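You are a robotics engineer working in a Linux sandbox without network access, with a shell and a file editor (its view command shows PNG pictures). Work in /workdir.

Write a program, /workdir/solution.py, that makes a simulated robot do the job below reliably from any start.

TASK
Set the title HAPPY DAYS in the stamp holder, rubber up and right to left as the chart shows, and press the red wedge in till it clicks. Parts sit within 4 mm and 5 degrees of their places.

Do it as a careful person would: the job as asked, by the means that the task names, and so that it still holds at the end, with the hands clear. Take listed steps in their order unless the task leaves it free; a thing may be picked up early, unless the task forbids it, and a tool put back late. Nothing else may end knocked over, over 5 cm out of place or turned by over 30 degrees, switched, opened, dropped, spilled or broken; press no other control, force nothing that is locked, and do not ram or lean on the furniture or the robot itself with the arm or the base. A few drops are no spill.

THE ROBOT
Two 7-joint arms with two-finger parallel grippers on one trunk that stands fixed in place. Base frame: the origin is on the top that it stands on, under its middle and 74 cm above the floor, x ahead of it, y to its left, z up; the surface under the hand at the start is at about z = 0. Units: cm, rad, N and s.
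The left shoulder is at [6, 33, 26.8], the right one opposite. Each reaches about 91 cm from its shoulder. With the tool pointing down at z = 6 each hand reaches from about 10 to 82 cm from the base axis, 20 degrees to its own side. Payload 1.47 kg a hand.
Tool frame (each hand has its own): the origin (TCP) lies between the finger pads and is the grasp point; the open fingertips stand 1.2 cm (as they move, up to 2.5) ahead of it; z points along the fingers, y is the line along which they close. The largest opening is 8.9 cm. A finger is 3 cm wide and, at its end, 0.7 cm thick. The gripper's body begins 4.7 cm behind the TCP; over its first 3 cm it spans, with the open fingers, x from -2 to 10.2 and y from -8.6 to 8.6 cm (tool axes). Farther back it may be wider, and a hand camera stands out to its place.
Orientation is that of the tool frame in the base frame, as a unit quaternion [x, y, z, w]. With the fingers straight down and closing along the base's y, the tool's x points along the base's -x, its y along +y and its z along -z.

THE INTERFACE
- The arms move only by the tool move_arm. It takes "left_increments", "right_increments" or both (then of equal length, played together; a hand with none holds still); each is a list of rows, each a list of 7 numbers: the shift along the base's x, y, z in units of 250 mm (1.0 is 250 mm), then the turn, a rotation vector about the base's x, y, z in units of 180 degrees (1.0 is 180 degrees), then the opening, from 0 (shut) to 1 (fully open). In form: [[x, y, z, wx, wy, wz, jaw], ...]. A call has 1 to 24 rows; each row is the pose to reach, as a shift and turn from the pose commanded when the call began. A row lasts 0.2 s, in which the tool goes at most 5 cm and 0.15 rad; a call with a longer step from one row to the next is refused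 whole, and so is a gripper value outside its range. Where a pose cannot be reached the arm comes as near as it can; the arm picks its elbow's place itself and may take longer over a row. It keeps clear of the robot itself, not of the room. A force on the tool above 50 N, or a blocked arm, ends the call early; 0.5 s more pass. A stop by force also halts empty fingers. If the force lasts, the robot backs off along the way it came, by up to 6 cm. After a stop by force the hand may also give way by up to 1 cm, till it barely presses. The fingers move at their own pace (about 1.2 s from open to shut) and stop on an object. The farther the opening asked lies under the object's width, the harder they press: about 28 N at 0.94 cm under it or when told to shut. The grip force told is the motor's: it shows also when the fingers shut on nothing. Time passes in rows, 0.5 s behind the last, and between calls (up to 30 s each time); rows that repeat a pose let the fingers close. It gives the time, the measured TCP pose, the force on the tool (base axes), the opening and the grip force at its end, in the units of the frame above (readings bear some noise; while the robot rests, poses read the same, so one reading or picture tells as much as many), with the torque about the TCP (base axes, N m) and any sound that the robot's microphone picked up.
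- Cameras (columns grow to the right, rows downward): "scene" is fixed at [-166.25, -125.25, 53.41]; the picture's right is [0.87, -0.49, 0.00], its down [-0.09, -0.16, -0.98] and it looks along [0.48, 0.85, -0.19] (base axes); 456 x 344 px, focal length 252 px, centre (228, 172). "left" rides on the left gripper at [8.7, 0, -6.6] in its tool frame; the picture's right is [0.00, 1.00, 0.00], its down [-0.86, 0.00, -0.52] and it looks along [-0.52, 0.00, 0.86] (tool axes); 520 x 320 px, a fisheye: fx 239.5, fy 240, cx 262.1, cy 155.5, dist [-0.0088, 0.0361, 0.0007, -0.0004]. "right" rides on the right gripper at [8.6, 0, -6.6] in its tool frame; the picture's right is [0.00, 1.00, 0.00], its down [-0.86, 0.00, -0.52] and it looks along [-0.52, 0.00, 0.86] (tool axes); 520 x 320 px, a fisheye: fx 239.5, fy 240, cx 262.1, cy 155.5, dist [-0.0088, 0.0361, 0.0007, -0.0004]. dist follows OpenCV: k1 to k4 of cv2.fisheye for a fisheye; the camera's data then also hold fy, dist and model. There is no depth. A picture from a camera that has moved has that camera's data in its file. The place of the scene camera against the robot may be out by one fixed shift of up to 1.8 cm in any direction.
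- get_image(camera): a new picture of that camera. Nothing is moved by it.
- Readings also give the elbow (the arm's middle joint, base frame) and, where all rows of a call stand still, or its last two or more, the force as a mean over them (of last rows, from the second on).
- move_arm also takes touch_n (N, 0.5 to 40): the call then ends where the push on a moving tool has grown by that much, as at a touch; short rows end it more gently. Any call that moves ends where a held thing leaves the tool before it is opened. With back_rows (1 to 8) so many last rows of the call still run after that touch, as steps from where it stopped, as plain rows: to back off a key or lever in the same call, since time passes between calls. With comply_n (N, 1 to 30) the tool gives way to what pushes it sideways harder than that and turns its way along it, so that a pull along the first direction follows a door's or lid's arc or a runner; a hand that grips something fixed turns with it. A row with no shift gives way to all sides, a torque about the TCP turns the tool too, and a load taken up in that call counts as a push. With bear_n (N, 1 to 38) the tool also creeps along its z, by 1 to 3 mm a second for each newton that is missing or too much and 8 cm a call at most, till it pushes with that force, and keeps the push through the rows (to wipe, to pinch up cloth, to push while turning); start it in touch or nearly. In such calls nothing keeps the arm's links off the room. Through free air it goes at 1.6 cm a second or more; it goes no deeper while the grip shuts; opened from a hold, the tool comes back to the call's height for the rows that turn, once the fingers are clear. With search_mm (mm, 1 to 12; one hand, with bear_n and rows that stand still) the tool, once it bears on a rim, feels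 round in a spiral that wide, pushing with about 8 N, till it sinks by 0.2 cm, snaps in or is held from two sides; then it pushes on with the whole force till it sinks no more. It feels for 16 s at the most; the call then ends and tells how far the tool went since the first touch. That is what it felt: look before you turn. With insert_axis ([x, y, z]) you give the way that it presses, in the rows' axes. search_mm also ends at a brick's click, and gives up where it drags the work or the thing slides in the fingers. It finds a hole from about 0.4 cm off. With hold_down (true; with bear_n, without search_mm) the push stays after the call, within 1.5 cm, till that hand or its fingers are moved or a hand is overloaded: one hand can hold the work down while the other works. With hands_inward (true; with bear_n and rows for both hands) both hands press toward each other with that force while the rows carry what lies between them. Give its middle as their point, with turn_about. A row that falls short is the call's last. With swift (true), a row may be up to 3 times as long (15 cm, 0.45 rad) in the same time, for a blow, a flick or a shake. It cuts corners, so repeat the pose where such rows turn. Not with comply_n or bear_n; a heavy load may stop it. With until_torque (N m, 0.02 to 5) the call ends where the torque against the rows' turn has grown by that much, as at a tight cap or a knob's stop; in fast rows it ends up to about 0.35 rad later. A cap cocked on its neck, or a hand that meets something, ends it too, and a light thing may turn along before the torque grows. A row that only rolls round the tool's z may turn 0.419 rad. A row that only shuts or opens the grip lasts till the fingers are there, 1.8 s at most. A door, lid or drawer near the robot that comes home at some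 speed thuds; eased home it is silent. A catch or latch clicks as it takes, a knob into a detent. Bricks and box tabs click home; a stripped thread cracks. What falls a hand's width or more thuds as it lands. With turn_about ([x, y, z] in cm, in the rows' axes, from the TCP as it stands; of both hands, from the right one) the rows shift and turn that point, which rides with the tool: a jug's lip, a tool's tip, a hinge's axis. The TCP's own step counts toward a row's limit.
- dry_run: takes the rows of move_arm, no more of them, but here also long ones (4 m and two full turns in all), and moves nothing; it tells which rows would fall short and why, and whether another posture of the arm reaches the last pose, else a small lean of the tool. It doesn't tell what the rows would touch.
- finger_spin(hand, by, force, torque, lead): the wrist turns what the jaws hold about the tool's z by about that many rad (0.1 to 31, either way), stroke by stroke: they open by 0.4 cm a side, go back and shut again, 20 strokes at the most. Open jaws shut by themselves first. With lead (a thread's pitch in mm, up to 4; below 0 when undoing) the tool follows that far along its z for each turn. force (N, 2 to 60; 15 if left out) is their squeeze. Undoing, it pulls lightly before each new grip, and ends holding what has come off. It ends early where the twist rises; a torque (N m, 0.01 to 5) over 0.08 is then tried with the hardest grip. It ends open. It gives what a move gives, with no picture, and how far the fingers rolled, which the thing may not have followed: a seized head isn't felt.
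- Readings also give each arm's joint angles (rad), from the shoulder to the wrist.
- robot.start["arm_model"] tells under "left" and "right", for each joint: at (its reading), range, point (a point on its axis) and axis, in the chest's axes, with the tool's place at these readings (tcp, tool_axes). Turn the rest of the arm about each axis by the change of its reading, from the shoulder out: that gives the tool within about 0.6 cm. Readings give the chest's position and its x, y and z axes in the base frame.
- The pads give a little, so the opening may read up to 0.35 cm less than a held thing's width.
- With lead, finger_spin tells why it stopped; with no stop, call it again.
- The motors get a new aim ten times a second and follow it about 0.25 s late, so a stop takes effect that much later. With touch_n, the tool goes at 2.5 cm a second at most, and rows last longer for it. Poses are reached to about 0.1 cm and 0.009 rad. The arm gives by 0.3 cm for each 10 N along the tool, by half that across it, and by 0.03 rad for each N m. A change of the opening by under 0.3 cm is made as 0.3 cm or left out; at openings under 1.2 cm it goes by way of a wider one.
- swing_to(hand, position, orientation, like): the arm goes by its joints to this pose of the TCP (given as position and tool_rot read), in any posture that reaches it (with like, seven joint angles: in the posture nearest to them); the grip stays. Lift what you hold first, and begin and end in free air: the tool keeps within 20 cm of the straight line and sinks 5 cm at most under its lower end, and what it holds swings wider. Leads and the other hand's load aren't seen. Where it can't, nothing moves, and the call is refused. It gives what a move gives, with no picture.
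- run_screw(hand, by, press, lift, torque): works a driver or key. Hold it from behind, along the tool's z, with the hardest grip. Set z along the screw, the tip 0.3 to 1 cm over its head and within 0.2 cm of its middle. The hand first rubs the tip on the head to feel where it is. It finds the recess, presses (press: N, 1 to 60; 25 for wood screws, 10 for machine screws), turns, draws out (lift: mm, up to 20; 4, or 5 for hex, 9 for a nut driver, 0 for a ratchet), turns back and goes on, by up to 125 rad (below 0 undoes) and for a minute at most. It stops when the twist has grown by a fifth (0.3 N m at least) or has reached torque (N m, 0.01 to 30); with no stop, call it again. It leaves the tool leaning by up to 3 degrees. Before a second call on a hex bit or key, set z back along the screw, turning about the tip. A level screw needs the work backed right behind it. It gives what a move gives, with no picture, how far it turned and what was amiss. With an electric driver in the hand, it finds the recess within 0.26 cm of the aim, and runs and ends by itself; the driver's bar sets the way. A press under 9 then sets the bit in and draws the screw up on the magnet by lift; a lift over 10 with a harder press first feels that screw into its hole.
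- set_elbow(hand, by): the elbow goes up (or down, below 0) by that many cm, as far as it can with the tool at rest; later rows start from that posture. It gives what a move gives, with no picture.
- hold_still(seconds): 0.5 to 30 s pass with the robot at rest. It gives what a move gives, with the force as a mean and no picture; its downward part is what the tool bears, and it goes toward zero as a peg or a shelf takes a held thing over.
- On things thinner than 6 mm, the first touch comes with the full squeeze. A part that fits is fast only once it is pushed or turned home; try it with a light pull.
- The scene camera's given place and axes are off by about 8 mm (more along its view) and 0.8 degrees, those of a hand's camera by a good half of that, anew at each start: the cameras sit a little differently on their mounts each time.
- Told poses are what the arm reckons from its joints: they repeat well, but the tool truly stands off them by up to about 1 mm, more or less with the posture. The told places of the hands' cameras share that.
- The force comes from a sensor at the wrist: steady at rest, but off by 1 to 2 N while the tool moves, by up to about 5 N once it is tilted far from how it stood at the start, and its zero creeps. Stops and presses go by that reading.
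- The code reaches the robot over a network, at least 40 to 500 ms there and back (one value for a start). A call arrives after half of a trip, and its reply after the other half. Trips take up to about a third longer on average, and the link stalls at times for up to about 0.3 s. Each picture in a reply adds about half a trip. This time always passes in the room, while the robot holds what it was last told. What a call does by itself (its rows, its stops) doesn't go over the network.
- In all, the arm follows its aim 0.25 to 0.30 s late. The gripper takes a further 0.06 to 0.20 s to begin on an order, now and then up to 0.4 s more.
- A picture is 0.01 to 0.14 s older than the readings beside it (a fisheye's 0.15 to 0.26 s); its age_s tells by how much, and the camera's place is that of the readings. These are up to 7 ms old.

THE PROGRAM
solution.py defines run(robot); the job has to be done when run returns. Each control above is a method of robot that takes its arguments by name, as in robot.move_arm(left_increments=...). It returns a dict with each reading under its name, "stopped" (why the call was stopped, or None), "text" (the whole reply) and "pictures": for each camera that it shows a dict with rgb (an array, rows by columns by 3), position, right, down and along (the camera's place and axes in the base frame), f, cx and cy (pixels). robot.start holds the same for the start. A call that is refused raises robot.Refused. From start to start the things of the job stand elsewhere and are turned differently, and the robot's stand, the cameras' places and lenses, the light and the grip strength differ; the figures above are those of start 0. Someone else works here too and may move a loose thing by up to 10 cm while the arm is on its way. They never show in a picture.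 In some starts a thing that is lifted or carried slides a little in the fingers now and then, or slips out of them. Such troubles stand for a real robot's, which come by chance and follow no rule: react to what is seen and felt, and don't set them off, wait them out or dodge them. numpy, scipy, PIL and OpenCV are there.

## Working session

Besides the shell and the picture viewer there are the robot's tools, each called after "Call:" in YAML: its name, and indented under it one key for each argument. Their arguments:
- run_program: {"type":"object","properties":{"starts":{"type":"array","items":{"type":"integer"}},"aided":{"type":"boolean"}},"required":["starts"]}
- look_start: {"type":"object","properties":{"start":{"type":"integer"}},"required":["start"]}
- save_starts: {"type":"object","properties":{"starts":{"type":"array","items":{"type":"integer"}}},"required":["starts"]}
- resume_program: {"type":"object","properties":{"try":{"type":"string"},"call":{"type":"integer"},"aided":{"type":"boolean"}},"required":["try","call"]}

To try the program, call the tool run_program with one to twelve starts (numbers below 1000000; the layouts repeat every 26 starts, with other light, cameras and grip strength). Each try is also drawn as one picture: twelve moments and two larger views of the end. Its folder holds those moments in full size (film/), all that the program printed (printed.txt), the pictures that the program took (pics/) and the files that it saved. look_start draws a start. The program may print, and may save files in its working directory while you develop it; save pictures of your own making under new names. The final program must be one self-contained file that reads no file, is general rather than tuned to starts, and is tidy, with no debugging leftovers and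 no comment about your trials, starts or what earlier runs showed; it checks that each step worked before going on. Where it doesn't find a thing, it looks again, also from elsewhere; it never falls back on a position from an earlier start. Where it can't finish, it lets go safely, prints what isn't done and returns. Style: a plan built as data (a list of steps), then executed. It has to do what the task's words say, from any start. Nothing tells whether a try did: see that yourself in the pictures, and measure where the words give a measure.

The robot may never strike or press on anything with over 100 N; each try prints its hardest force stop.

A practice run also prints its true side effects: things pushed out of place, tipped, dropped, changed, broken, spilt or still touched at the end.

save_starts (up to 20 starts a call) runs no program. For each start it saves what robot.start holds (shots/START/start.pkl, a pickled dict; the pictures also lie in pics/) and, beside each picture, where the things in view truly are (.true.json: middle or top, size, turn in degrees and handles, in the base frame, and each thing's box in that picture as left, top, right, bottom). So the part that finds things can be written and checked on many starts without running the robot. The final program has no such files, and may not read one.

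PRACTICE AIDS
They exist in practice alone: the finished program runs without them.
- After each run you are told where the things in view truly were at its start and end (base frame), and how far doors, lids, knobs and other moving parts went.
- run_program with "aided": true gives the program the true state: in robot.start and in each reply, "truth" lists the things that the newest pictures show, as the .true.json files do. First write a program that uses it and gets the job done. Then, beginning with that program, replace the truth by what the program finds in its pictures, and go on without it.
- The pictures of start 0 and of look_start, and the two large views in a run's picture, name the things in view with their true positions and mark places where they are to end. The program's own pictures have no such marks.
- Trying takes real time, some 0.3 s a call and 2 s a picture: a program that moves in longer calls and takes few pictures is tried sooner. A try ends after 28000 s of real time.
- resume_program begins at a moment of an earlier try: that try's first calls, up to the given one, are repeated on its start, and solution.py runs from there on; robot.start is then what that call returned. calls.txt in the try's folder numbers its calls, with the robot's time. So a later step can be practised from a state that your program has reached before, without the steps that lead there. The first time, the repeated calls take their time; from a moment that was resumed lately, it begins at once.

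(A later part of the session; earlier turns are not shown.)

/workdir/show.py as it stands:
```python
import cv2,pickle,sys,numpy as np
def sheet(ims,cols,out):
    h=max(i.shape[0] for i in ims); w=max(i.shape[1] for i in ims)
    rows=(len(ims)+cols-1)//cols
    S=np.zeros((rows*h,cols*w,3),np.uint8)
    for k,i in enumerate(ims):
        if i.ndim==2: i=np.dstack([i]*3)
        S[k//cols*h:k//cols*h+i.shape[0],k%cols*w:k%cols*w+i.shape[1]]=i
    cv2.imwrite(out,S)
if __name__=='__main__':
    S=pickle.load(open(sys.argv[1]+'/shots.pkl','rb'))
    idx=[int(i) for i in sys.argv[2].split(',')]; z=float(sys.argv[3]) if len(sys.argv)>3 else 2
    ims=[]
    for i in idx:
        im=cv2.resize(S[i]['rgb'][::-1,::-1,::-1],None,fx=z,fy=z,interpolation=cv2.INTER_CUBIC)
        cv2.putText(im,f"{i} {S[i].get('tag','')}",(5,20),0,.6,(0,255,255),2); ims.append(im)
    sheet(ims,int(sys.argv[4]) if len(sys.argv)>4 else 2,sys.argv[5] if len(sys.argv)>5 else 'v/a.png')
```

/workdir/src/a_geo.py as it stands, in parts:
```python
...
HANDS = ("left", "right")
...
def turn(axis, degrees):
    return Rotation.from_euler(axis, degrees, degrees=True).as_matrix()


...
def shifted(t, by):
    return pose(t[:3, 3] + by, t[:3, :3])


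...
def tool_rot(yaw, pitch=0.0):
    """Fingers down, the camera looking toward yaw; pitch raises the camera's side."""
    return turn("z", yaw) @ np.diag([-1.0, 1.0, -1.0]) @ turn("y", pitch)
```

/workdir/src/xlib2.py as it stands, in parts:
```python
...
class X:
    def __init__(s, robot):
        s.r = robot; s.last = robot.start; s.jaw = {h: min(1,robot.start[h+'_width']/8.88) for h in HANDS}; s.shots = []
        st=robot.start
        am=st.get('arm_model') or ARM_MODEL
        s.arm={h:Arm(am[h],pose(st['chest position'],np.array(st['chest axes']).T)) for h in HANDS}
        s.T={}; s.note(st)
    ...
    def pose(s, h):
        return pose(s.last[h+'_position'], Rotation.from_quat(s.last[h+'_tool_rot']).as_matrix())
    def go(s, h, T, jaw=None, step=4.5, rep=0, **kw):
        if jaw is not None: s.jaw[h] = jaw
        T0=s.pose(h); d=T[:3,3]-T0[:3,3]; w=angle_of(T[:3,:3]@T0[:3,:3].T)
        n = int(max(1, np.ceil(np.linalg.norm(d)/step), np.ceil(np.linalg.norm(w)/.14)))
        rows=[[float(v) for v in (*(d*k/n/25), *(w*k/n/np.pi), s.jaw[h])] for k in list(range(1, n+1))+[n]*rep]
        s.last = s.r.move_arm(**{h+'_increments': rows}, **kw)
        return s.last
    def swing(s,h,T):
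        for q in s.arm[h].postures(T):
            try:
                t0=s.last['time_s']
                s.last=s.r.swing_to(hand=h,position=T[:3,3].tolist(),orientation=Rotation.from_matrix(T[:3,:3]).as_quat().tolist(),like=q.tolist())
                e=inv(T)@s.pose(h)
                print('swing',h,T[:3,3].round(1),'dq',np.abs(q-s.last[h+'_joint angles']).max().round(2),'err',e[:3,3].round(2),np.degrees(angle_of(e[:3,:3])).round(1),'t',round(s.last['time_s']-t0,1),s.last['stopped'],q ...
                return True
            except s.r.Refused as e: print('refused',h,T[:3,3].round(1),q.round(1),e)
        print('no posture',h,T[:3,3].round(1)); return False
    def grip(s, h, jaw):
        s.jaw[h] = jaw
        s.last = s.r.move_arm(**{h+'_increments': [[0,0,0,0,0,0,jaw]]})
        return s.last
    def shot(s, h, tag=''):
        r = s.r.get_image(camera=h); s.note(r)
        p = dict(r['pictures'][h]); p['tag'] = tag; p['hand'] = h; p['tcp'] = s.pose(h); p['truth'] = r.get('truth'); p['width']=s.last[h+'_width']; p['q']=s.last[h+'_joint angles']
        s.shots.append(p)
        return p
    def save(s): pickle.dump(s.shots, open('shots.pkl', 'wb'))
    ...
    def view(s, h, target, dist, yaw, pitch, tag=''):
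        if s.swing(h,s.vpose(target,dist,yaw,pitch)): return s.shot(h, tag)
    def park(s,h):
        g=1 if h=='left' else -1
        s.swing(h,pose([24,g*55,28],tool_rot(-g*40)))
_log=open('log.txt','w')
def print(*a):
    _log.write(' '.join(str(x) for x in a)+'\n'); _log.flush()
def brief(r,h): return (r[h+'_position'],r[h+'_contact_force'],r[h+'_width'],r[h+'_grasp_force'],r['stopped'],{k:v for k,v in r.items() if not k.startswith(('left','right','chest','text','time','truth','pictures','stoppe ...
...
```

Call:
run_program:
  starts: [1]
  aided: true

```text
start 1: the program ran to its end; ended at 101 s after 57 calls; force stops 0; side effects: none; picture: runs/008_start1/film.png
truly, at the start (base frame, cm): letter h stamp middle [33.8, 24.5, 3.0], turned 134.0 degrees; letter a stamp middle [24.8, -10.2, 3.0], turned 8.0 degrees; letter p stamp middle [15.8, 22.2, 1.6], turned 116.0 degrees; letter p stamp middle [32.5, -18.5, 3.0], turned -83.0 degrees; letter y stamp middle [28.6, -30.1, 3.0], turned 141.0 degrees; star stamp middle [41.5, 24.0, 3.0], turned 77.0 degrees; letter d stamp middle [36.3, -11.9, 3.0], turned 58.0 degrees; letter a stamp middle [27.3, 24.8, 3.0], turned -18.0 degrees; letter y stamp middle [35.0, 33.3, 3.0], turned -69.0 degrees; letter s stamp middle [18.4, -16.8, 1.6], turned 161.0 degrees; red wedge middle [45.1, 27.2, 3.0], turned -94.0 degrees; wedge stand middle [40.0, 29.5, 2.3], turned -90.0 degrees; letter b stamp middle [32.5, 19.0, 3.0], turned -86.0 degrees; stamp chart middle [48.5, 3.0, 7.8], turned -90.0 degrees; letter v stamp middle [25.5, 30.0, 3.0], turned -90.0 degrees; green project board middle [37.0, 3.0, 1.2], turned -90.0 degrees
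truly, at the end (base frame, cm): letter h stamp middle [33.8, 24.5, 3.0], turned 134.0 degrees; letter a stamp middle [24.8, -10.2, 3.0], turned 8.0 degrees; letter p stamp middle [15.8, 22.2, 1.6], turned 116.0 degrees; letter p stamp middle [32.5, -18.5, 3.0], turned -83.0 degrees; letter y stamp middle [28.6, -30.1, 3.0], turned 141.0 degrees; star stamp middle [41.5, 24.0, 3.0], turned 77.0 degrees; letter d stamp middle [36.3, -11.9, 3.0], turned 58.0 degrees; letter a stamp middle [27.3, 24.8, 3.0], turned -18.0 degrees; letter y stamp middle [35.0, 33.3, 3.0], turned -69.0 degrees; letter s stamp middle [18.4, -16.8, 1.6], turned 161.0 degrees; red wedge middle [45.1, 27.2, 3.0], turned -94.0 degrees; letter b stamp middle [32.5, 19.0, 3.0], turned -86.0 degrees; letter v stamp middle [25.5, 30.0, 3.0], turned -90.0 degrees; wedge stand middle [40.0, 29.5, 2.3], turned -90.0 degrees; stamp holder middle [30.5, 3.0, 2.7], turned -90.0 degrees; green project board middle [37.0, 3.0, 1.2], turned -90.0 degrees
```

```bash
cd /workdir; grep -v "^swing\|^refused" runs/008*/log.txt | cut -c1-200
```

```text
LIM left right 20 0 0 (np.float64(18.0), '0.0', "the arm would meet the robot's")
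LIM left right 20 45 0 (np.float64(13.0), '0.0', "the arm would meet the robot's")
LIM left right 20 90 0 (np.float64(15.2), '0.0', "the arm would meet the robot's")
LIM left right 20 135 0 (np.float64(12.5), '0.0', "the arm would meet the robot's")
LIM left right 20 180 0 (np.float64(12.8), '0.0', "the arm would meet the robot's")
LIM left right 20 -90 0 (np.float64(15.2), '0.0', "the arm would meet the robot's")
LIM left right 20 0 -20 (np.float64(21.5), '0.0', "the arm would meet the robot's")
LIM left right 20 180 30 (np.float64(26.2), '0.0', 'the arm would meet the other a')
no posture left [ 29.5 -24.4  16. ]
LIM left right 20 135 30 (np.float64(16.4), '0.0', 'the arm would meet the other a')
no posture left [ 29.5 -41.5  16. ]
no posture left [ 29.5 -41.5  16. ]
LIM left right 60 180 0 (np.float64(12.0), '0.0', 'the arm would meet the other a')
LIM left right 60 90 0 (np.float64(14.5), '0.0', "the arm would meet the robot's")
LIM left left -20 90 0 (np.float64(17.2), '0.0', 'joint 2, 4 at its end (1 is at')
LIM left left -20 180 0 (np.float64(17.2), '0.0', 'joint 2, 4 at its end (1 is at')
no posture left [29.5 24.5 16. ]
no posture left [29.5 24.5 16. ]
LIM left left -20 135 30 (np.float64(28.5), '0.0', "the arm would meet the robot's")
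LIM left left -20 30 -20 (np.float64(27.2), '0.0', 'joint 4 at its end (1 is at th')
LIM right left -20 0 0 (np.float64(18.2), '0.0', 'the arm would meet the other a')
LIM right left -20 45 0 (np.float64(18.0), '0.0', 'the arm would meet the other a')
LIM right left -20 90 0 (np.float64(17.5), '0.0', 'the arm would meet the other a')
LIM right left -20 135 0 (np.float64(18.2), '0.0', 'the arm would meet the other a')
LIM right left -20 180 0 (np.float64(18.2), '0.0', 'the arm would meet the other a')
LIM right left -20 90 0 (np.float64(15.4), '0.0', "the arm would meet the robot's")
LIM right left -20 180 0 (np.float64(12.9), '0.0', "the arm would meet the robot's")
```

View /workdir/runs/008_start1/film.png

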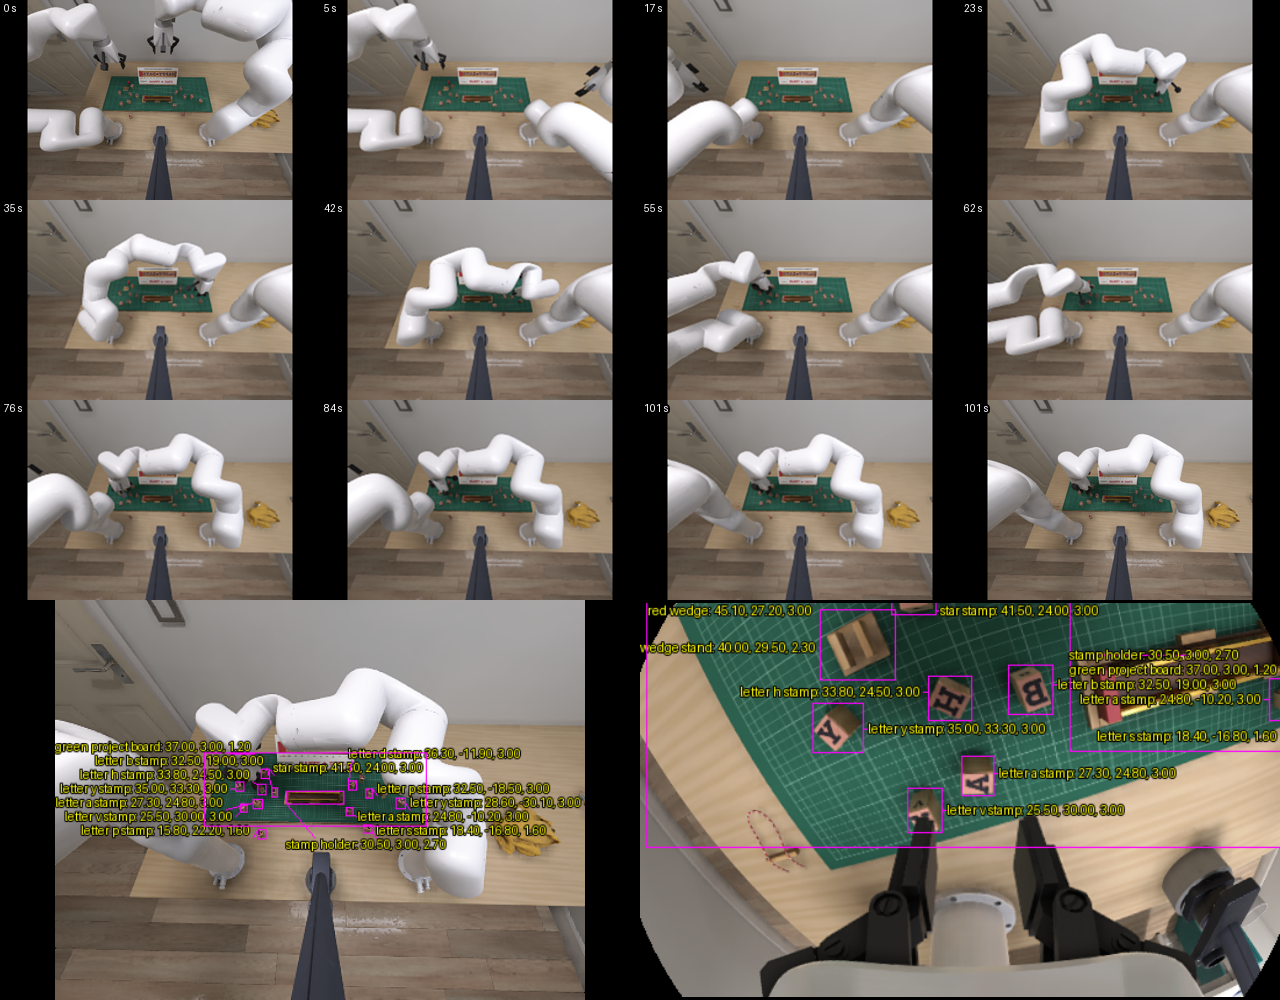

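```bash
cd /workdir; python3 - <<'E'
s=open('src/xlib2.py').read()
s=s.replace("s.swing(h,pose([24,g*55,28],tool_rot(-g*40)))","s.swing(h,pose(s.arm[h].shoulder*[1,1,0]+turn('z',g*165)@[42,0,25],tool_rot(g*75)))")
open('src/xlib2.py','w').write(s)
E
cat > src/mech.py <<'E'
def run(robot):
    x = X(robot)
    try: body(x,robot)
    finally: x.save()
def body(x,robot):
    x.park('right')
    for h,g in (('left',1),('right',-1)):
        x.view(h,[30,g*24,2],30,-g*35,25,'ov')
        x.view(h,[28,g*4,2],30,0,25,'ov')
        x.view(h,[28,g*8,2],27,-g*90,5,'ov')
        x.view(h,[24,g*18,2],28,180,10,'ov')
        x.view(h,[28,g*20,2],27,g*80,5,'ov')
        if h=='left': x.park(h)
    cur='right'
    names=['letter %s stamp'%c if c!='*' else 'star stamp' for c in 'happy*days']+['red wedge']
    end=-12-10.95+1.2
    for k,n in enumerate(names):
        key=[q for q,t in x.T.items() if t['name']==n and t['centre'][2]<3.6][0]; t=x.T.pop(key)
        c=np.array(t['centre']); top=t['foot_top_z'][1]; W=t['size'][0]
        h=min(HANDS,key=lambda h:abs(np.hypot(*(c-x.arm[h].shoulder)[:2])-49))
        if h!=cur: x.go(cur,shifted(x.pose(cur),[0,0,8])); x.park(cur); cur=h; x.swing(h,pose([28,0,22],tool_rot(180)))
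        off=1.5-W/2+0.2
        side=180 if k%2 else 0
        def G(p,yaw,z): return pose([*(np.array(p[:2])-off*turn('z',yaw)[:2,0]),z],tool_rot(yaw+side))
        if c[0]>38 and G(c,t['yaw'],0)[0,0]>0: side=180-side
        x.grip(h,(3.6)/8.9)
        if not x.swing(h,G(c,t['yaw'],14)):
            side=180-side
            if not x.swing(h,G(c,t['yaw'],14)): return
        x.go(h,G(c,t['yaw'],top+5)); p=x.shot(h,'hover '+n)
        t=min([t for t in p['truth'] if t['name']==n],key=lambda t:np.linalg.norm(c-t['centre'])); c=np.array(t['centre']); top=t['foot_top_z'][1]
        x.go(h,G(c,t['yaw'],top+5))
        print(n,'down',brief(x.go(h,G(c,t['yaw'],top+2.5-1.3),touch_n=5),h))
        print('grip',brief(x.grip(h,0),h)); x.shot(h,'grip '+n)
        for q in [q for q in x.T if q[0]==n and np.hypot(q[1]-c[0],q[2]-c[1])<1]: del x.T[q]
        x.go(h,G(c,t['yaw'],13))
        gap=.4 if k<10 else 0.05
        p=[30.5,end+W/2+gap]
        x.swing(h,G(p,-90,13))
        x.go(h,G(p,-90,4.5+3.3+1.5+(2 if k==10 else 0))); x.shot(h,'over '+n)
        print('insert',brief(x.go(h,G(p,-90,6.5),step=.25,touch_n=5),h))
        if k<10:
            x.go(h,shifted(x.pose(h),[0,0,.1]))
            print('slide',brief(x.go(h,shifted(x.pose(h),[0,-1.0,0]),step=.08,touch_n=3),h))
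            end=x.pose(h)[1,3]-off+W/2
        x.shot(h,'in '+n)
        print('open',brief(x.grip(h,3.8/8.9),h))
        x.go(h,shifted(x.pose(h),[0,0,6])); x.shot(h,'after '+n)
    x.grip(h,0)
    P=lambda z: pose([30.5,end+1.0,z],tool_rot(0))
    x.swing(h,P(14)); x.go(h,P(12)); x.shot(h,'press')
    print('touch',brief(x.go(h,P(7.5),step=.2,touch_n=3),h))
    for f in (8,14,20,26,32):
        x.go(h,shifted(x.pose(h),[0,0,.2])); 
        print('press',f,brief(x.go(h,P(x.pose(h)[2,3]-1.5),step=.07,touch_n=f),h)); print([t for t in x.shot(h,'pr')['truth'] if t['name']=='red wedge'])
    x.go(h,P(14)); x.grip(h,1)
    x.view(h,[30.5,-3,4],18,0,0,'end'); x.view(h,[30.5,-3,4],21,0,-25,'end'); x.view(h,[30.5,-12,4],22,0,15,'end')
E
cat src/a_geo.py src/b_kin.py src/xlib2.py src/mech.py > solution.py
```

```text
(no output)
```

Call:
run_program:
  starts: [44]
  aided: true

```text
start 44: the program ran to its end; ended at 156 s after 83 calls; force stops 0; side effects: none; picture: runs/009_start44/film.png
truly, at the start (base frame, cm): letter h stamp middle [32.5, 9.5, 3.0], turned -86.0 degrees; letter a stamp middle [25.8, -16.1, 3.0], turned -86.0 degrees; letter p stamp middle [19.0, 6.3, 1.6], turned 109.0 degrees; letter p stamp middle [32.5, -34.9, 3.0], turned -26.0 degrees; letter y stamp middle [21.5, -37.3, 3.0], turned 63.0 degrees; star stamp middle [41.7, 2.8, 3.0], turned 161.0 degrees; letter d stamp middle [36.0, -22.9, 3.0], turned -158.0 degrees; letter a stamp middle [26.7, 11.1, 3.0], turned 166.0 degrees; letter y stamp middle [37.1, 22.0, 3.0], turned -101.0 degrees; letter s stamp middle [26.2, -28.4, 3.0], turned -157.0 degrees; red wedge middle [44.3, 14.6, 3.0], turned 99.0 degrees; wedge stand middle [40.0, 14.5, 2.3], turned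 -90.0 degrees; letter b stamp middle [32.5, 4.0, 3.0], turned -86.0 degrees; letter r stamp middle [39.5, -31.0, 3.0], turned -96.0 degrees; stamp chart middle [48.5, -12.0, 7.8], turned -90.0 degrees; letter v stamp middle [25.5, 15.0, 3.0], turned -90.0 degrees
truly, at the end (base frame, cm): letter h stamp middle [30.6, -20.9, 4.2], turned -90.0 degrees; letter a stamp middle [30.5, -19.1, 4.2], turned -90.0 degrees; letter p stamp middle [19.0, 6.3, 1.6], turned 109.0 degrees; letter p stamp middle [32.5, -34.9, 3.0], turned -26.0 degrees; letter y stamp middle [21.5, -37.3, 3.0], turned 63.0 degrees; star stamp middle [41.7, 2.8, 3.0], turned 161.0 degrees; letter d stamp middle [36.0, -22.9, 3.0], turned -158.0 degrees; letter a stamp middle [26.7, 11.1, 3.0], turned 166.0 degrees; letter y stamp middle [37.1, 22.0, 3.0], turned -101.0 degrees; letter s stamp middle [26.2, -28.4, 3.0], turned -157.0 degrees; stamp holder middle [30.5, -12.0, 2.7], turned -90.0 degrees; green project board middle [37.0, -12.0, 1.2], turned -90.0 degrees; letter r stamp middle [39.5, -31.0, 3.0], turned -96.0 degrees; stamp chart middle [48.5, -12.0, 7.8], turned -90.0 degrees; letter o stamp middle [32.5, -39.0, 3.0], turned -83.0 degrees; letter b stamp middle [32.5, 4.0, 3.0], turned -86.0 degrees
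```

```bash
cd /workdir; grep -v "^swing\|^refused" runs/009*/log.txt | sed 's/(.\{4,5\} hand): the force on the tool changed.*tool got//' | cut -c1-220
```

```text
letter h stamp down ([32.45, 10.29, 5.81], [-0.3, 0.2, 0.3], 3.65, 0.1, None, {'head pan, tilt': [-0.286, 1.119]})
grip ([32.47, 10.32, 5.85], [-0.1, 0.2, 0.4], 2.4, 28.3, None, {'head pan, tilt': [-0.286, 1.119]})
insert ([30.53, -19.68, 7.0], [-0.5, -0.4, 1.4], 2.4, 27.7, "stopped in row 12 ", {'head pan, tilt': [-0.286, 1.119]})
slide ([30.6, -20.07, 7.08], [-0.7, 1.1, -0.2], 2.4, 27.9, "stopped in row 9 ", {'head pan, tilt': [-0.286, 1.119]})
open ([30.61, -20.07, 7.08], [-0.3, 0.1, 0.0], 3.81, 0.1, None, {'head pan, tilt': [-0.286, 1.119]})
letter a stamp down ([25.67, -15.29, 5.82], [0.5, -0.4, 0.0], 3.55, 0.0, None, {'head pan, tilt': [-0.286, 1.119]})
grip ([25.68, -15.3, 5.87], [0.6, -0.3, 0.9], 2.4, 27.4, None, {'head pan, tilt': [-0.286, 1.119]})
insert ([30.52, -17.89, 7.08], [0.7, -0.4, 1.0], 2.4, 28.2, "stopped in row 11 ", {'head pan, tilt': [-0.286, 1.119]})
slide ([30.47, -18.26, 7.14], [1.0, 0.5, -0.1], 2.4, 27.4, "stopped in row 9 ", {'head pan, tilt': [-0.286, 1.119]})
open ([30.48, -18.26, 7.14], [0.7, -0.3, 0.1], 3.81, 0.2, None, {'head pan, tilt': [-0.286, 1.119]})
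no posture left [-34.6  43.8  25. ]
no posture right [28.  0. 22.]
no posture right [19.3  5.5 14. ]
no posture right [19.3  5.5 14. ]
```

```bash
cd /workdir; grep "^refused" runs/009*/log.txt | cut -c1-220 | sed -n '1p;6p'; python3 - <<'E'
s=open('src/xlib2.py').read()
s=s.replace("""    def swing(s,h,T):
""","""    def swing(s,h,T):
        g=1 if h=='left' else -1
        if (s.pose(h)[0,3]<0)!=(T[0,3]<0): s.swing1(h,pose(s.arm[h].shoulder*[1,1,0]+turn('z',g*70)@[32,0,26],tool_rot(-g*20)))
        return s.swing1(h,T)
    def swing1(s,h,T):
""")
open('src/xlib2.py','w').write(s)
E
cat src/a_geo.py src/b_kin.py src/xlib2.py src/mech.py > solution.py
```

```text
refused left [-34.6  43.8  25. ] [-2.9 -0.2  0.   2.2 -0.   1.2  1.6] it found no way there; nothing moved
refused right [28.  0. 22.] [ 1.4 -0.2 -0.4  2.3 -0.1  1.1  1.1] it found no way there; nothing moved
```

Call:
run_program:
  starts: [70]
  aided: true

```text
start 70: the program ran to its end; ended at 206 s after 117 calls; force stops 0; side effects: none; picture: runs/010_start70/film.png
truly, at the start (base frame, cm): letter h stamp middle [32.5, 9.5, 3.0], turned -86.0 degrees; letter a stamp middle [25.8, -16.1, 3.0], turned -86.0 degrees; letter p stamp middle [19.0, 6.3, 1.6], turned 109.0 degrees; letter p stamp middle [32.5, -34.9, 3.0], turned -26.0 degrees; letter y stamp middle [21.5, -37.3, 3.0], turned 63.0 degrees; star stamp middle [41.7, 2.8, 3.0], turned 161.0 degrees; letter d stamp middle [36.0, -22.9, 3.0], turned -158.0 degrees; letter a stamp middle [26.7, 11.1, 3.0], turned 166.0 degrees; letter y stamp middle [37.1, 22.0, 3.0], turned -101.0 degrees; letter s stamp middle [26.2, -28.4, 3.0], turned -157.0 degrees; red wedge middle [44.3, 14.6, 3.0], turned 99.0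 degrees; wedge stand middle [40.0, 14.5, 2.3], turned -90.0 degrees; letter b stamp middle [32.5, 4.0, 3.0], turned -86.0 degrees; stamp chart middle [48.5, -12.0, 7.8], turned -90.0 degrees; letter v stamp middle [25.5, 15.0, 3.0], turned -90.0 degrees; stamp holder middle [30.5, -12.0, 2.7], turned -90.0 degrees
truly, at the end (base frame, cm): letter h stamp middle [30.5, -20.9, 4.2], turned -90.0 degrees; letter a stamp middle [30.5, -19.1, 4.2], turned -90.0 degrees; letter p stamp middle [30.5, -17.3, 4.2], turned -90.0 degrees; letter p stamp middle [30.6, -15.5, 4.2], turned -90.0 degrees; letter y stamp middle [21.5, -37.3, 3.0], turned 63.0 degrees; letter d stamp middle [36.0, -22.9, 3.0], turned -158.0 degrees; letter a stamp middle [26.7, 11.1, 3.0], turned 166.0 degrees; letter y stamp middle [37.1, 22.0, 3.0], turned -101.0 degrees; letter s stamp middle [26.2, -28.4, 3.0], turned -157.0 degrees; red wedge middle [44.3, 14.6, 3.0], turned 99.0 degrees; letter b stamp middle [32.5, 4.0, 3.0], turned -86.0 degrees; stamp holder middle [30.5, -12.0, 2.7], turned -90.0 degrees; letter v stamp middle [25.5, 15.0, 3.0], turned -90.0 degrees; green project board middle [37.0, -12.0, 1.2], turned -90.0 degrees; wedge stand middle [40.0, 14.5, 2.3], turned -90.0 degrees; stamp chart middle [48.5, -12.0, 7.8], turned -90.0 degrees
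```

```bash
cd /workdir; grep -v "^swing\|^open" runs/010*/log.txt | sed "s/(.\{4,5\} hand): the force on the tool changed.*tool got//; s/'head pan[^]]*\]//" | cut -c1-220
```

```text
letter h stamp down ([32.45, 10.32, 5.91], [-0.1, -0.2, 0.4], 3.56, 0.2, None, {})
grip ([32.46, 10.33, 5.94], [-0.1, -0.1, 0.4], 2.41, 28.1, None, {})
insert ([30.49, -19.65, 7.12], [-0.1, 0.0, 1.2], 2.41, 28.2, "stopped in row 11 ", {})
slide ([30.51, -20.03, 7.25], [-0.7, 0.9, 0.2], 2.41, 27.2, "stopped in row 8 ", {})
letter a stamp down ([25.66, -15.29, 5.8], [0.5, -0.1, 0.1], 3.56, 0.1, None, {})
grip ([25.69, -15.33, 5.91], [0.0, 0.1, 0.1], 2.41, 28.0, None, {})
insert ([30.6, -17.92, 7.12], [-0.2, 0.1, 0.6], 2.41, 27.8, "stopped in row 12 ", {})
slide ([30.56, -18.3, 7.21], [0.0, 1.1, -0.3], 2.41, 27.9, "stopped in row 9 ", {})
letter p stamp down ([19.2, 5.48, 4.5], [0.0, -0.1, 0.1], 3.47, 0.1, None, {})
grip ([19.21, 5.48, 4.51], [-0.1, 0.0, 0.2], 2.41, 28.3, None, {})
insert ([30.46, -16.1, 7.1], [-0.2, 0.1, 1.0], 2.41, 28.1, "stopped in row 12 ", {})
slide ([30.46, -16.47, 7.2], [0.1, 1.4, -0.2], 2.41, 28.3, "stopped in row 8 ", {})
letter p stamp down ([31.76, -34.54, 5.94], [0.3, 0.5, 0.5], 3.47, 0.1, None, {})
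grip ([31.76, -34.54, 5.93], [-0.2, 0.2, 0.3], 2.41, 27.6, None, {})
insert ([30.57, -14.23, 7.13], [-0.2, 0.1, 0.7], 2.41, 27.9, "stopped in row 11 ", {})
slide ([30.55, -14.69, 7.2], [0.1, 1.8, -0.2], 2.41, 28.3, "stopped in row 9 ", {})
no posture left [ 21.1 -38.   14. ]
no posture left [ 21.1 -38.   14. ]
```

```bash
cd /workdir; python3 - <<'E'
import pickle
d=pickle.load(open('shots/0/start.pkl','rb'))
open('src/armmodel.py','w').write('ARM_MODEL='+repr(d['arm_model'])+'\n')
s=open('src/mech.py').read()
a=s.index("    x.park('right')"); b=s.index("    cur='right'")
s=s[:a]+"""    print(list(robot.start))
    x.view('left',[30,15,2],30,-35,25,'ov'); x.view('left',[30,-22,2],30,0,25,'ov')
"""+s[b:].replace("cur='right'","cur='left'").replace("happy*days","happbrdays").replace("end=-12-10.95+1.2","end=-14.6").replace("        key=","        if k<4: continue\n        key=")
open('src/mech2.py','w').write(s)
E
cat src/a_geo.py src/b_kin.py src/armmodel.py src/xlib2.py src/mech2.py > solution.py; tail -12 runs/010*/calls.txt
```

```text
106 186.0 s move_arm
107 188.5 s move_arm
108 188.7 s get_image
109 190.2 s move_arm
110 191.3 s move_arm
111 191.4 s get_image
112 192.6 s move_arm
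113 195.5 s swing_to
114 198.2 s swing_to
115 201.0 s swing_to
116 204.4 s swing_to
117 205.8 s move_arm
```

Call:
resume_program:
  try: "runs/010_start70"
  call: 117
  aided: true

```text
start 70: the program ran to its end; ended at 368 s after 99 calls; force stops 0; side effects: none; picture: runs/011_start70/film.png
truly, at the start (base frame, cm): letter h stamp middle [32.5, 9.5, 3.0], turned -86.0 degrees; letter a stamp middle [25.8, -16.1, 3.0], turned -86.0 degrees; letter p stamp middle [19.0, 6.3, 1.6], turned 109.0 degrees; letter p stamp middle [32.5, -34.9, 3.0], turned -26.0 degrees; letter y stamp middle [21.5, -37.3, 3.0], turned 63.0 degrees; star stamp middle [41.7, 2.8, 3.0], turned 161.0 degrees; letter d stamp middle [36.0, -22.9, 3.0], turned -158.0 degrees; letter a stamp middle [26.7, 11.1, 3.0], turned 166.0 degrees; letter y stamp middle [37.1, 22.0, 3.0], turned -101.0 degrees; letter s stamp middle [26.2, -28.4, 3.0], turned -157.0 degrees; red wedge middle [44.3, 14.6, 3.0], turned 99.0 degrees; wedge stand middle [40.0, 14.5, 2.3], turned -90.0 degrees; letter b stamp middle [32.5, 4.0, 3.0], turned -86.0 degrees; stamp chart middle [48.5, -12.0, 7.8], turned -90.0 degrees; letter v stamp middle [25.5, 15.0, 3.0], turned -90.0 degrees; stamp holder middle [30.5, -12.0, 2.7], turned -90.0 degrees
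truly, at the end (base frame, cm): letter h stamp middle [30.5, -20.9, 4.2], turned -90.0 degrees; letter a stamp middle [30.5, -19.1, 4.2], turned -90.0 degrees; letter p stamp middle [30.5, -17.3, 4.2], turned -90.0 degrees; letter p stamp middle [30.6, -15.5, 4.2], turned -90.0 degrees; letter y stamp middle [21.5, -37.3, 3.0], turned 63.0 degrees; star stamp middle [41.7, 2.8, 3.0], turned 161.0 degrees; letter d stamp middle [30.5, -10.1, 4.2], turned -90.0 degrees; letter a stamp middle [30.5, -8.3, 4.2], turned -90.0 degrees; letter y stamp middle [37.1, 22.0, 3.0], turned -101.0 degrees; letter s stamp middle [26.2, -28.4, 3.0], turned -157.0 degrees; red wedge middle [44.3, 14.6, 3.0], turned 99.0 degrees; letter r stamp middle [30.5, -11.9, 4.2], turned -90.0 degrees; letter b stamp middle [30.5, -13.7, 4.2], turned -90.0 degrees; stamp holder middle [30.5, -12.0, 2.7], turned -90.0 degrees; letter v stamp middle [25.5, 15.0, 3.0], turned -90.0 degrees; green project board middle [37.0, -12.0, 1.2], turned -90.0 degrees
```

```bash
cd /workdir; grep -v "^swing\|^open\|^grip" runs/011*/log.txt | sed "s/(.\{4,5\} hand): the force on the tool changed.*tool got//; s/'head pan[^]]*\]//" | cut -c1-220
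```

```text
['stopped', 'text', 'time_s', 'left_position', 'left_tool_rot', 'left_contact_force', 'left_mean force', 'left_torque', 'left_width', 'left_grasp_force', 'left_joint angles', 'left_elbow', 'right_position', 'right_tool_r
no posture left [31.5 13.9 22.2]
letter b stamp down ([32.43, 4.76, 5.87], [0.2, 0.3, 0.7], 3.47, 0.0, None, {})
insert ([30.49, -12.54, 7.08], [-0.2, 0.2, 1.0], 2.41, 27.9, "stopped in row 11 ", {})
slide ([30.46, -12.99, 7.18], [0.3, 2.1, -0.1], 2.41, 27.6, "stopped in row 9 ", {})
letter r stamp down ([39.51, -30.27, 5.83], [0.0, 0.4, 0.2], 3.47, 0.1, None, {})
insert ([30.5, -10.72, 7.07], [0.0, 0.1, 0.7], 2.41, 27.8, "stopped in row 12 ", {})
slide ([30.54, -11.2, 7.18], [0.0, 2.2, -0.4], 2.41, 28.3, "stopped in row 9 ", {})
letter d stamp down ([36.7, -22.56, 5.91], [0.0, -0.4, 0.1], 3.47, 0.0, None, {})
insert ([30.49, -9.03, 7.14], [-0.1, -0.1, 0.7], 2.41, 27.2, "stopped in row 12 ", {})
slide ([30.47, -9.46, 7.2], [0.3, 1.6, 0.0], 2.41, 28.1, "stopped in row 10 ", {})
letter a stamp down ([27.5, 10.86, 5.85], [0.0, 0.3, 0.4], 3.47, 0.0, None, {})
insert ([30.53, -7.19, 7.11], [-0.1, 0.1, 0.9], 2.41, 28.1, "stopped in row 11 ", {})
slide ([30.54, -7.61, 7.19], [0.2, 2.3, 0.1], 2.41, 27.9, "stopped in row 9 ", {})
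no posture left [ 21.1 -38.   14. ]
no posture left [ 21.1 -38.   14. ]
```

```bash
cd /workdir; sed -i 's/happbrdays/happbrdavs/; s/if k<4: continue/if k<8: continue/; s/end=-14.6/end=-7.45/' src/mech2.py; sed -i "s/x.view('left',\[30,15,2\],30,-35,25,'ov')/x.view('left',[30,15,2],30,0,25,'ov')/" src/mech2.py; cat src/a_geo.py src/b_kin.py src/armmodel.py src/xlib2.py src/mech2.py > solution.py; tail -2 runs/011*/calls.txt
```

```text
215 366.6 s swing_to
216 368.0 s move_arm
```

Call:
resume_program:
  try: "runs/011_start70"
  call: 216
  aided: true

```text
start 70: the program ran to its end; ended at 522 s after 97 calls; force stops 0; side effects: none; picture: runs/012_start70/film.png
truly, at the start (base frame, cm): letter h stamp middle [32.5, 9.5, 3.0], turned -86.0 degrees; letter a stamp middle [25.8, -16.1, 3.0], turned -86.0 degrees; letter p stamp middle [19.0, 6.3, 1.6], turned 109.0 degrees; letter p stamp middle [32.5, -34.9, 3.0], turned -26.0 degrees; letter y stamp middle [21.5, -37.3, 3.0], turned 63.0 degrees; star stamp middle [41.7, 2.8, 3.0], turned 161.0 degrees; letter d stamp middle [36.0, -22.9, 3.0], turned -158.0 degrees; letter a stamp middle [26.7, 11.1, 3.0], turned 166.0 degrees; letter y stamp middle [37.1, 22.0, 3.0], turned -101.0 degrees; letter s stamp middle [26.2, -28.4, 3.0], turned -157.0 degrees; red wedge middle [44.3, 14.6, 3.0], turned 99.0 degrees; wedge stand middle [40.0, 14.5, 2.3], turned -90.0 degrees; letter b stamp middle [32.5, 4.0, 3.0], turned -86.0 degrees; stamp chart middle [48.5, -12.0, 7.8], turned -90.0 degrees; letter v stamp middle [25.5, 15.0, 3.0], turned -90.0 degrees; stamp holder middle [30.5, -12.0, 2.7], turned -90.0 degrees
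truly, at the end (base frame, cm): letter h stamp middle [30.6, -20.9, 4.2], turned -90.0 degrees; letter a stamp middle [30.5, -19.1, 4.2], turned -90.0 degrees; letter p stamp middle [30.5, -17.3, 4.2], turned -90.0 degrees; letter p stamp middle [30.6, -15.5, 4.2], turned -90.0 degrees; letter y stamp middle [21.5, -37.3, 3.0], turned 63.0 degrees; star stamp middle [41.7, 2.8, 3.0], turned 161.0 degrees; letter d stamp middle [30.5, -10.1, 4.2], turned -90.0 degrees; letter a stamp middle [30.6, -8.3, 4.2], turned -90.0 degrees; letter y stamp middle [37.1, 22.0, 3.0], turned -101.0 degrees; letter s stamp middle [30.5, -4.7, 4.2], turned -90.0 degrees; red wedge middle [30.5, -2.9, 4.2], turned -90.0 degrees; letter r stamp middle [30.6, -11.9, 4.2], turned -90.0 degrees; letter b stamp middle [30.5, -13.7, 4.2], turned -90.0 degrees; letter v stamp middle [30.5, -6.5, 4.2], turned -90.0 degrees; stamp holder middle [30.5, -12.0, 2.7], turned -90.0 degrees; green project board middle [37.0, -12.0, 1.2], turned -90.0 degrees
```

```bash
cd /workdir; grep -v "^swing" runs/012*/log.txt | sed "s/(.\{4,5\} hand): the force on the tool changed.*tool got//; s/'head pan[^]]*\]//" | cut -c1-220; python3 -c "
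import pickle
print([(i,s['tag']) for i,s in enumerate(pickle.load(open('runs/012_start70/shots.pkl','rb')))])"
```

```text
['stopped', 'text', 'time_s', 'left_position', 'left_tool_rot', 'left_contact_force', 'left_mean force', 'left_torque', 'left_width', 'left_grasp_force', 'left_joint angles', 'left_elbow', 'right_position', 'right_tool_r
letter v stamp down ([25.55, 15.77, 5.87], [0.3, 0.1, 0.3], 3.47, 0.0, None, {})
grip ([25.56, 15.77, 5.9], [0.4, 0.1, 0.9], 2.41, 27.7, None, {})
insert ([30.52, -5.32, 7.09], [-0.2, 0.1, 0.9], 2.41, 28.1, "stopped in row 11 ", {})
slide ([30.49, -5.84, 7.23], [0.4, 2.5, -0.2], 2.41, 28.5, "stopped in row 11 ", {})
open ([30.49, -5.89, 7.18], [0.4, 0.2, 0.3], 3.81, 0.1, None, {})
letter s stamp down ([26.9, -27.99, 5.96], [-0.2, -0.3, -0.1], 3.47, 0.1, None, {})
grip ([26.89, -28.04, 5.94], [0.3, -0.2, -0.2], 2.41, 27.8, None, {})
insert ([30.5, -3.68, 7.13], [1.1, -0.5, 0.5], 2.41, 28.1, "stopped in row 12 ", {})
slide ([30.48, -4.04, 7.19], [0.0, 1.3, 0.0], 2.41, 27.3, "stopped in row 9 ", {})
open ([30.48, -4.04, 7.19], [-0.2, -0.1, -0.2], 3.81, 0.0, None, {})
red wedge down ([44.45, 13.58, 5.75], [0.1, -0.2, 0.1], 3.47, 0.0, None, {})
grip ([44.46, 13.58, 5.76], [0.0, 0.1, 0.6], 2.32, 28.7, None, {})
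insert ([30.5, -2.03, 7.07], [-0.2, 1.0, 0.6], 2.27, 27.8, "stopped in row 19 ", {})
open ([30.47, -2.11, 7.06], [-0.1, -0.1, -0.1], 3.81, 0.1, None, {})
touch ([30.5, -2.97, 8.32], [-0.1, 0.1, 0.6], 0.0, 22.2, "stopped in row 21 ", {})
press 8 ([30.51, -2.99, 8.31], [0.1, 0.1, 0.4], 0.0, 21.6, "stopped in row 10 ", {})
[{'name': 'red wedge', 'centre': [30.5, -3.0, 4.3], 'size': [1.2, 2.3, 3.1], 'yaw': -90.0, 'tilt': 0, 'foot_top_z': [2.7, 5.8]}]
press 14 ([30.51, -3.01, 8.28], [0.1, -0.1, -0.8], 0.0, 21.9, "stopped in row 15 ", {, 'heard': 'snap'})
[{'name': 'red wedge', 'centre': [30.5, -2.9, 4.2], 'size': [1.2, 2.3, 3.1], 'yaw': -90.0, 'tilt': 0, 'foot_top_z': [2.6, 5.7]}]
press 20 ([30.52, -2.92, 8.2], [-0.6, 0.8, 1.1], 0.0, 22.2, "stopped in row 17 ", {})
[{'name': 'red wedge', 'centre': [30.5, -2.9, 4.2], 'size': [1.2, 2.3, 3.1], 'yaw': -90.0, 'tilt': 0, 'foot_top_z': [2.6, 5.7]}]
press 26 ([30.55, -2.95, 8.18], [-0.8, 0.6, 1.4], 0.0, 22.6, "stopped in row 20 ", {})
[{'name': 'red wedge', 'centre': [30.5, -2.9, 4.2], 'size': [1.2, 2.3, 3.1], 'yaw': -90.0, 'tilt': 0, 'foot_top_z': [2.6, 5.7]}]
press 32 ([30.69, -3.0, 8.17], [-4.7, 11.4, 27.8], 0.0, 21.9, None, {})
[{'name': 'red wedge', 'centre': [30.6, -2.9, 4.2], 'size': [1.2, 2.3, 3.1], 'yaw': -90.0, 'tilt': 0, 'foot_top_z': [2.6, 5.7]}]
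[(0, 'ov'), (1, 'ov'), (2, 'hover letter v stamp'), (3, 'grip letter v stamp'), (4, 'over letter v stamp'), (5, 'in letter v stamp'), (6, 'after letter v stamp'), (7, 'hover letter s stamp'), (8, 'grip letter s stamp'), (9, 'over letter s stamp'), (10, 'in letter s stamp'), (11, 'after letter s stamp'), (12, 'hover red wedge'), (13, 'grip red wedge'), (14, 'over red wedge'), (15, 'in red wedge'), (16, 'after red wedge'), (17, 'press'), (18, 'pr'), (19, 'pr'), (20, 'pr'), (21, 'pr'), (22, 'pr'), (23, 'end'), (24, 'end'), (25, 'end')]
```

```bash
cd /workdir; python3 show.py runs/012_start70 2,4,9,10,12,14,17,23 1.7 2
```

```text
(no output)
```

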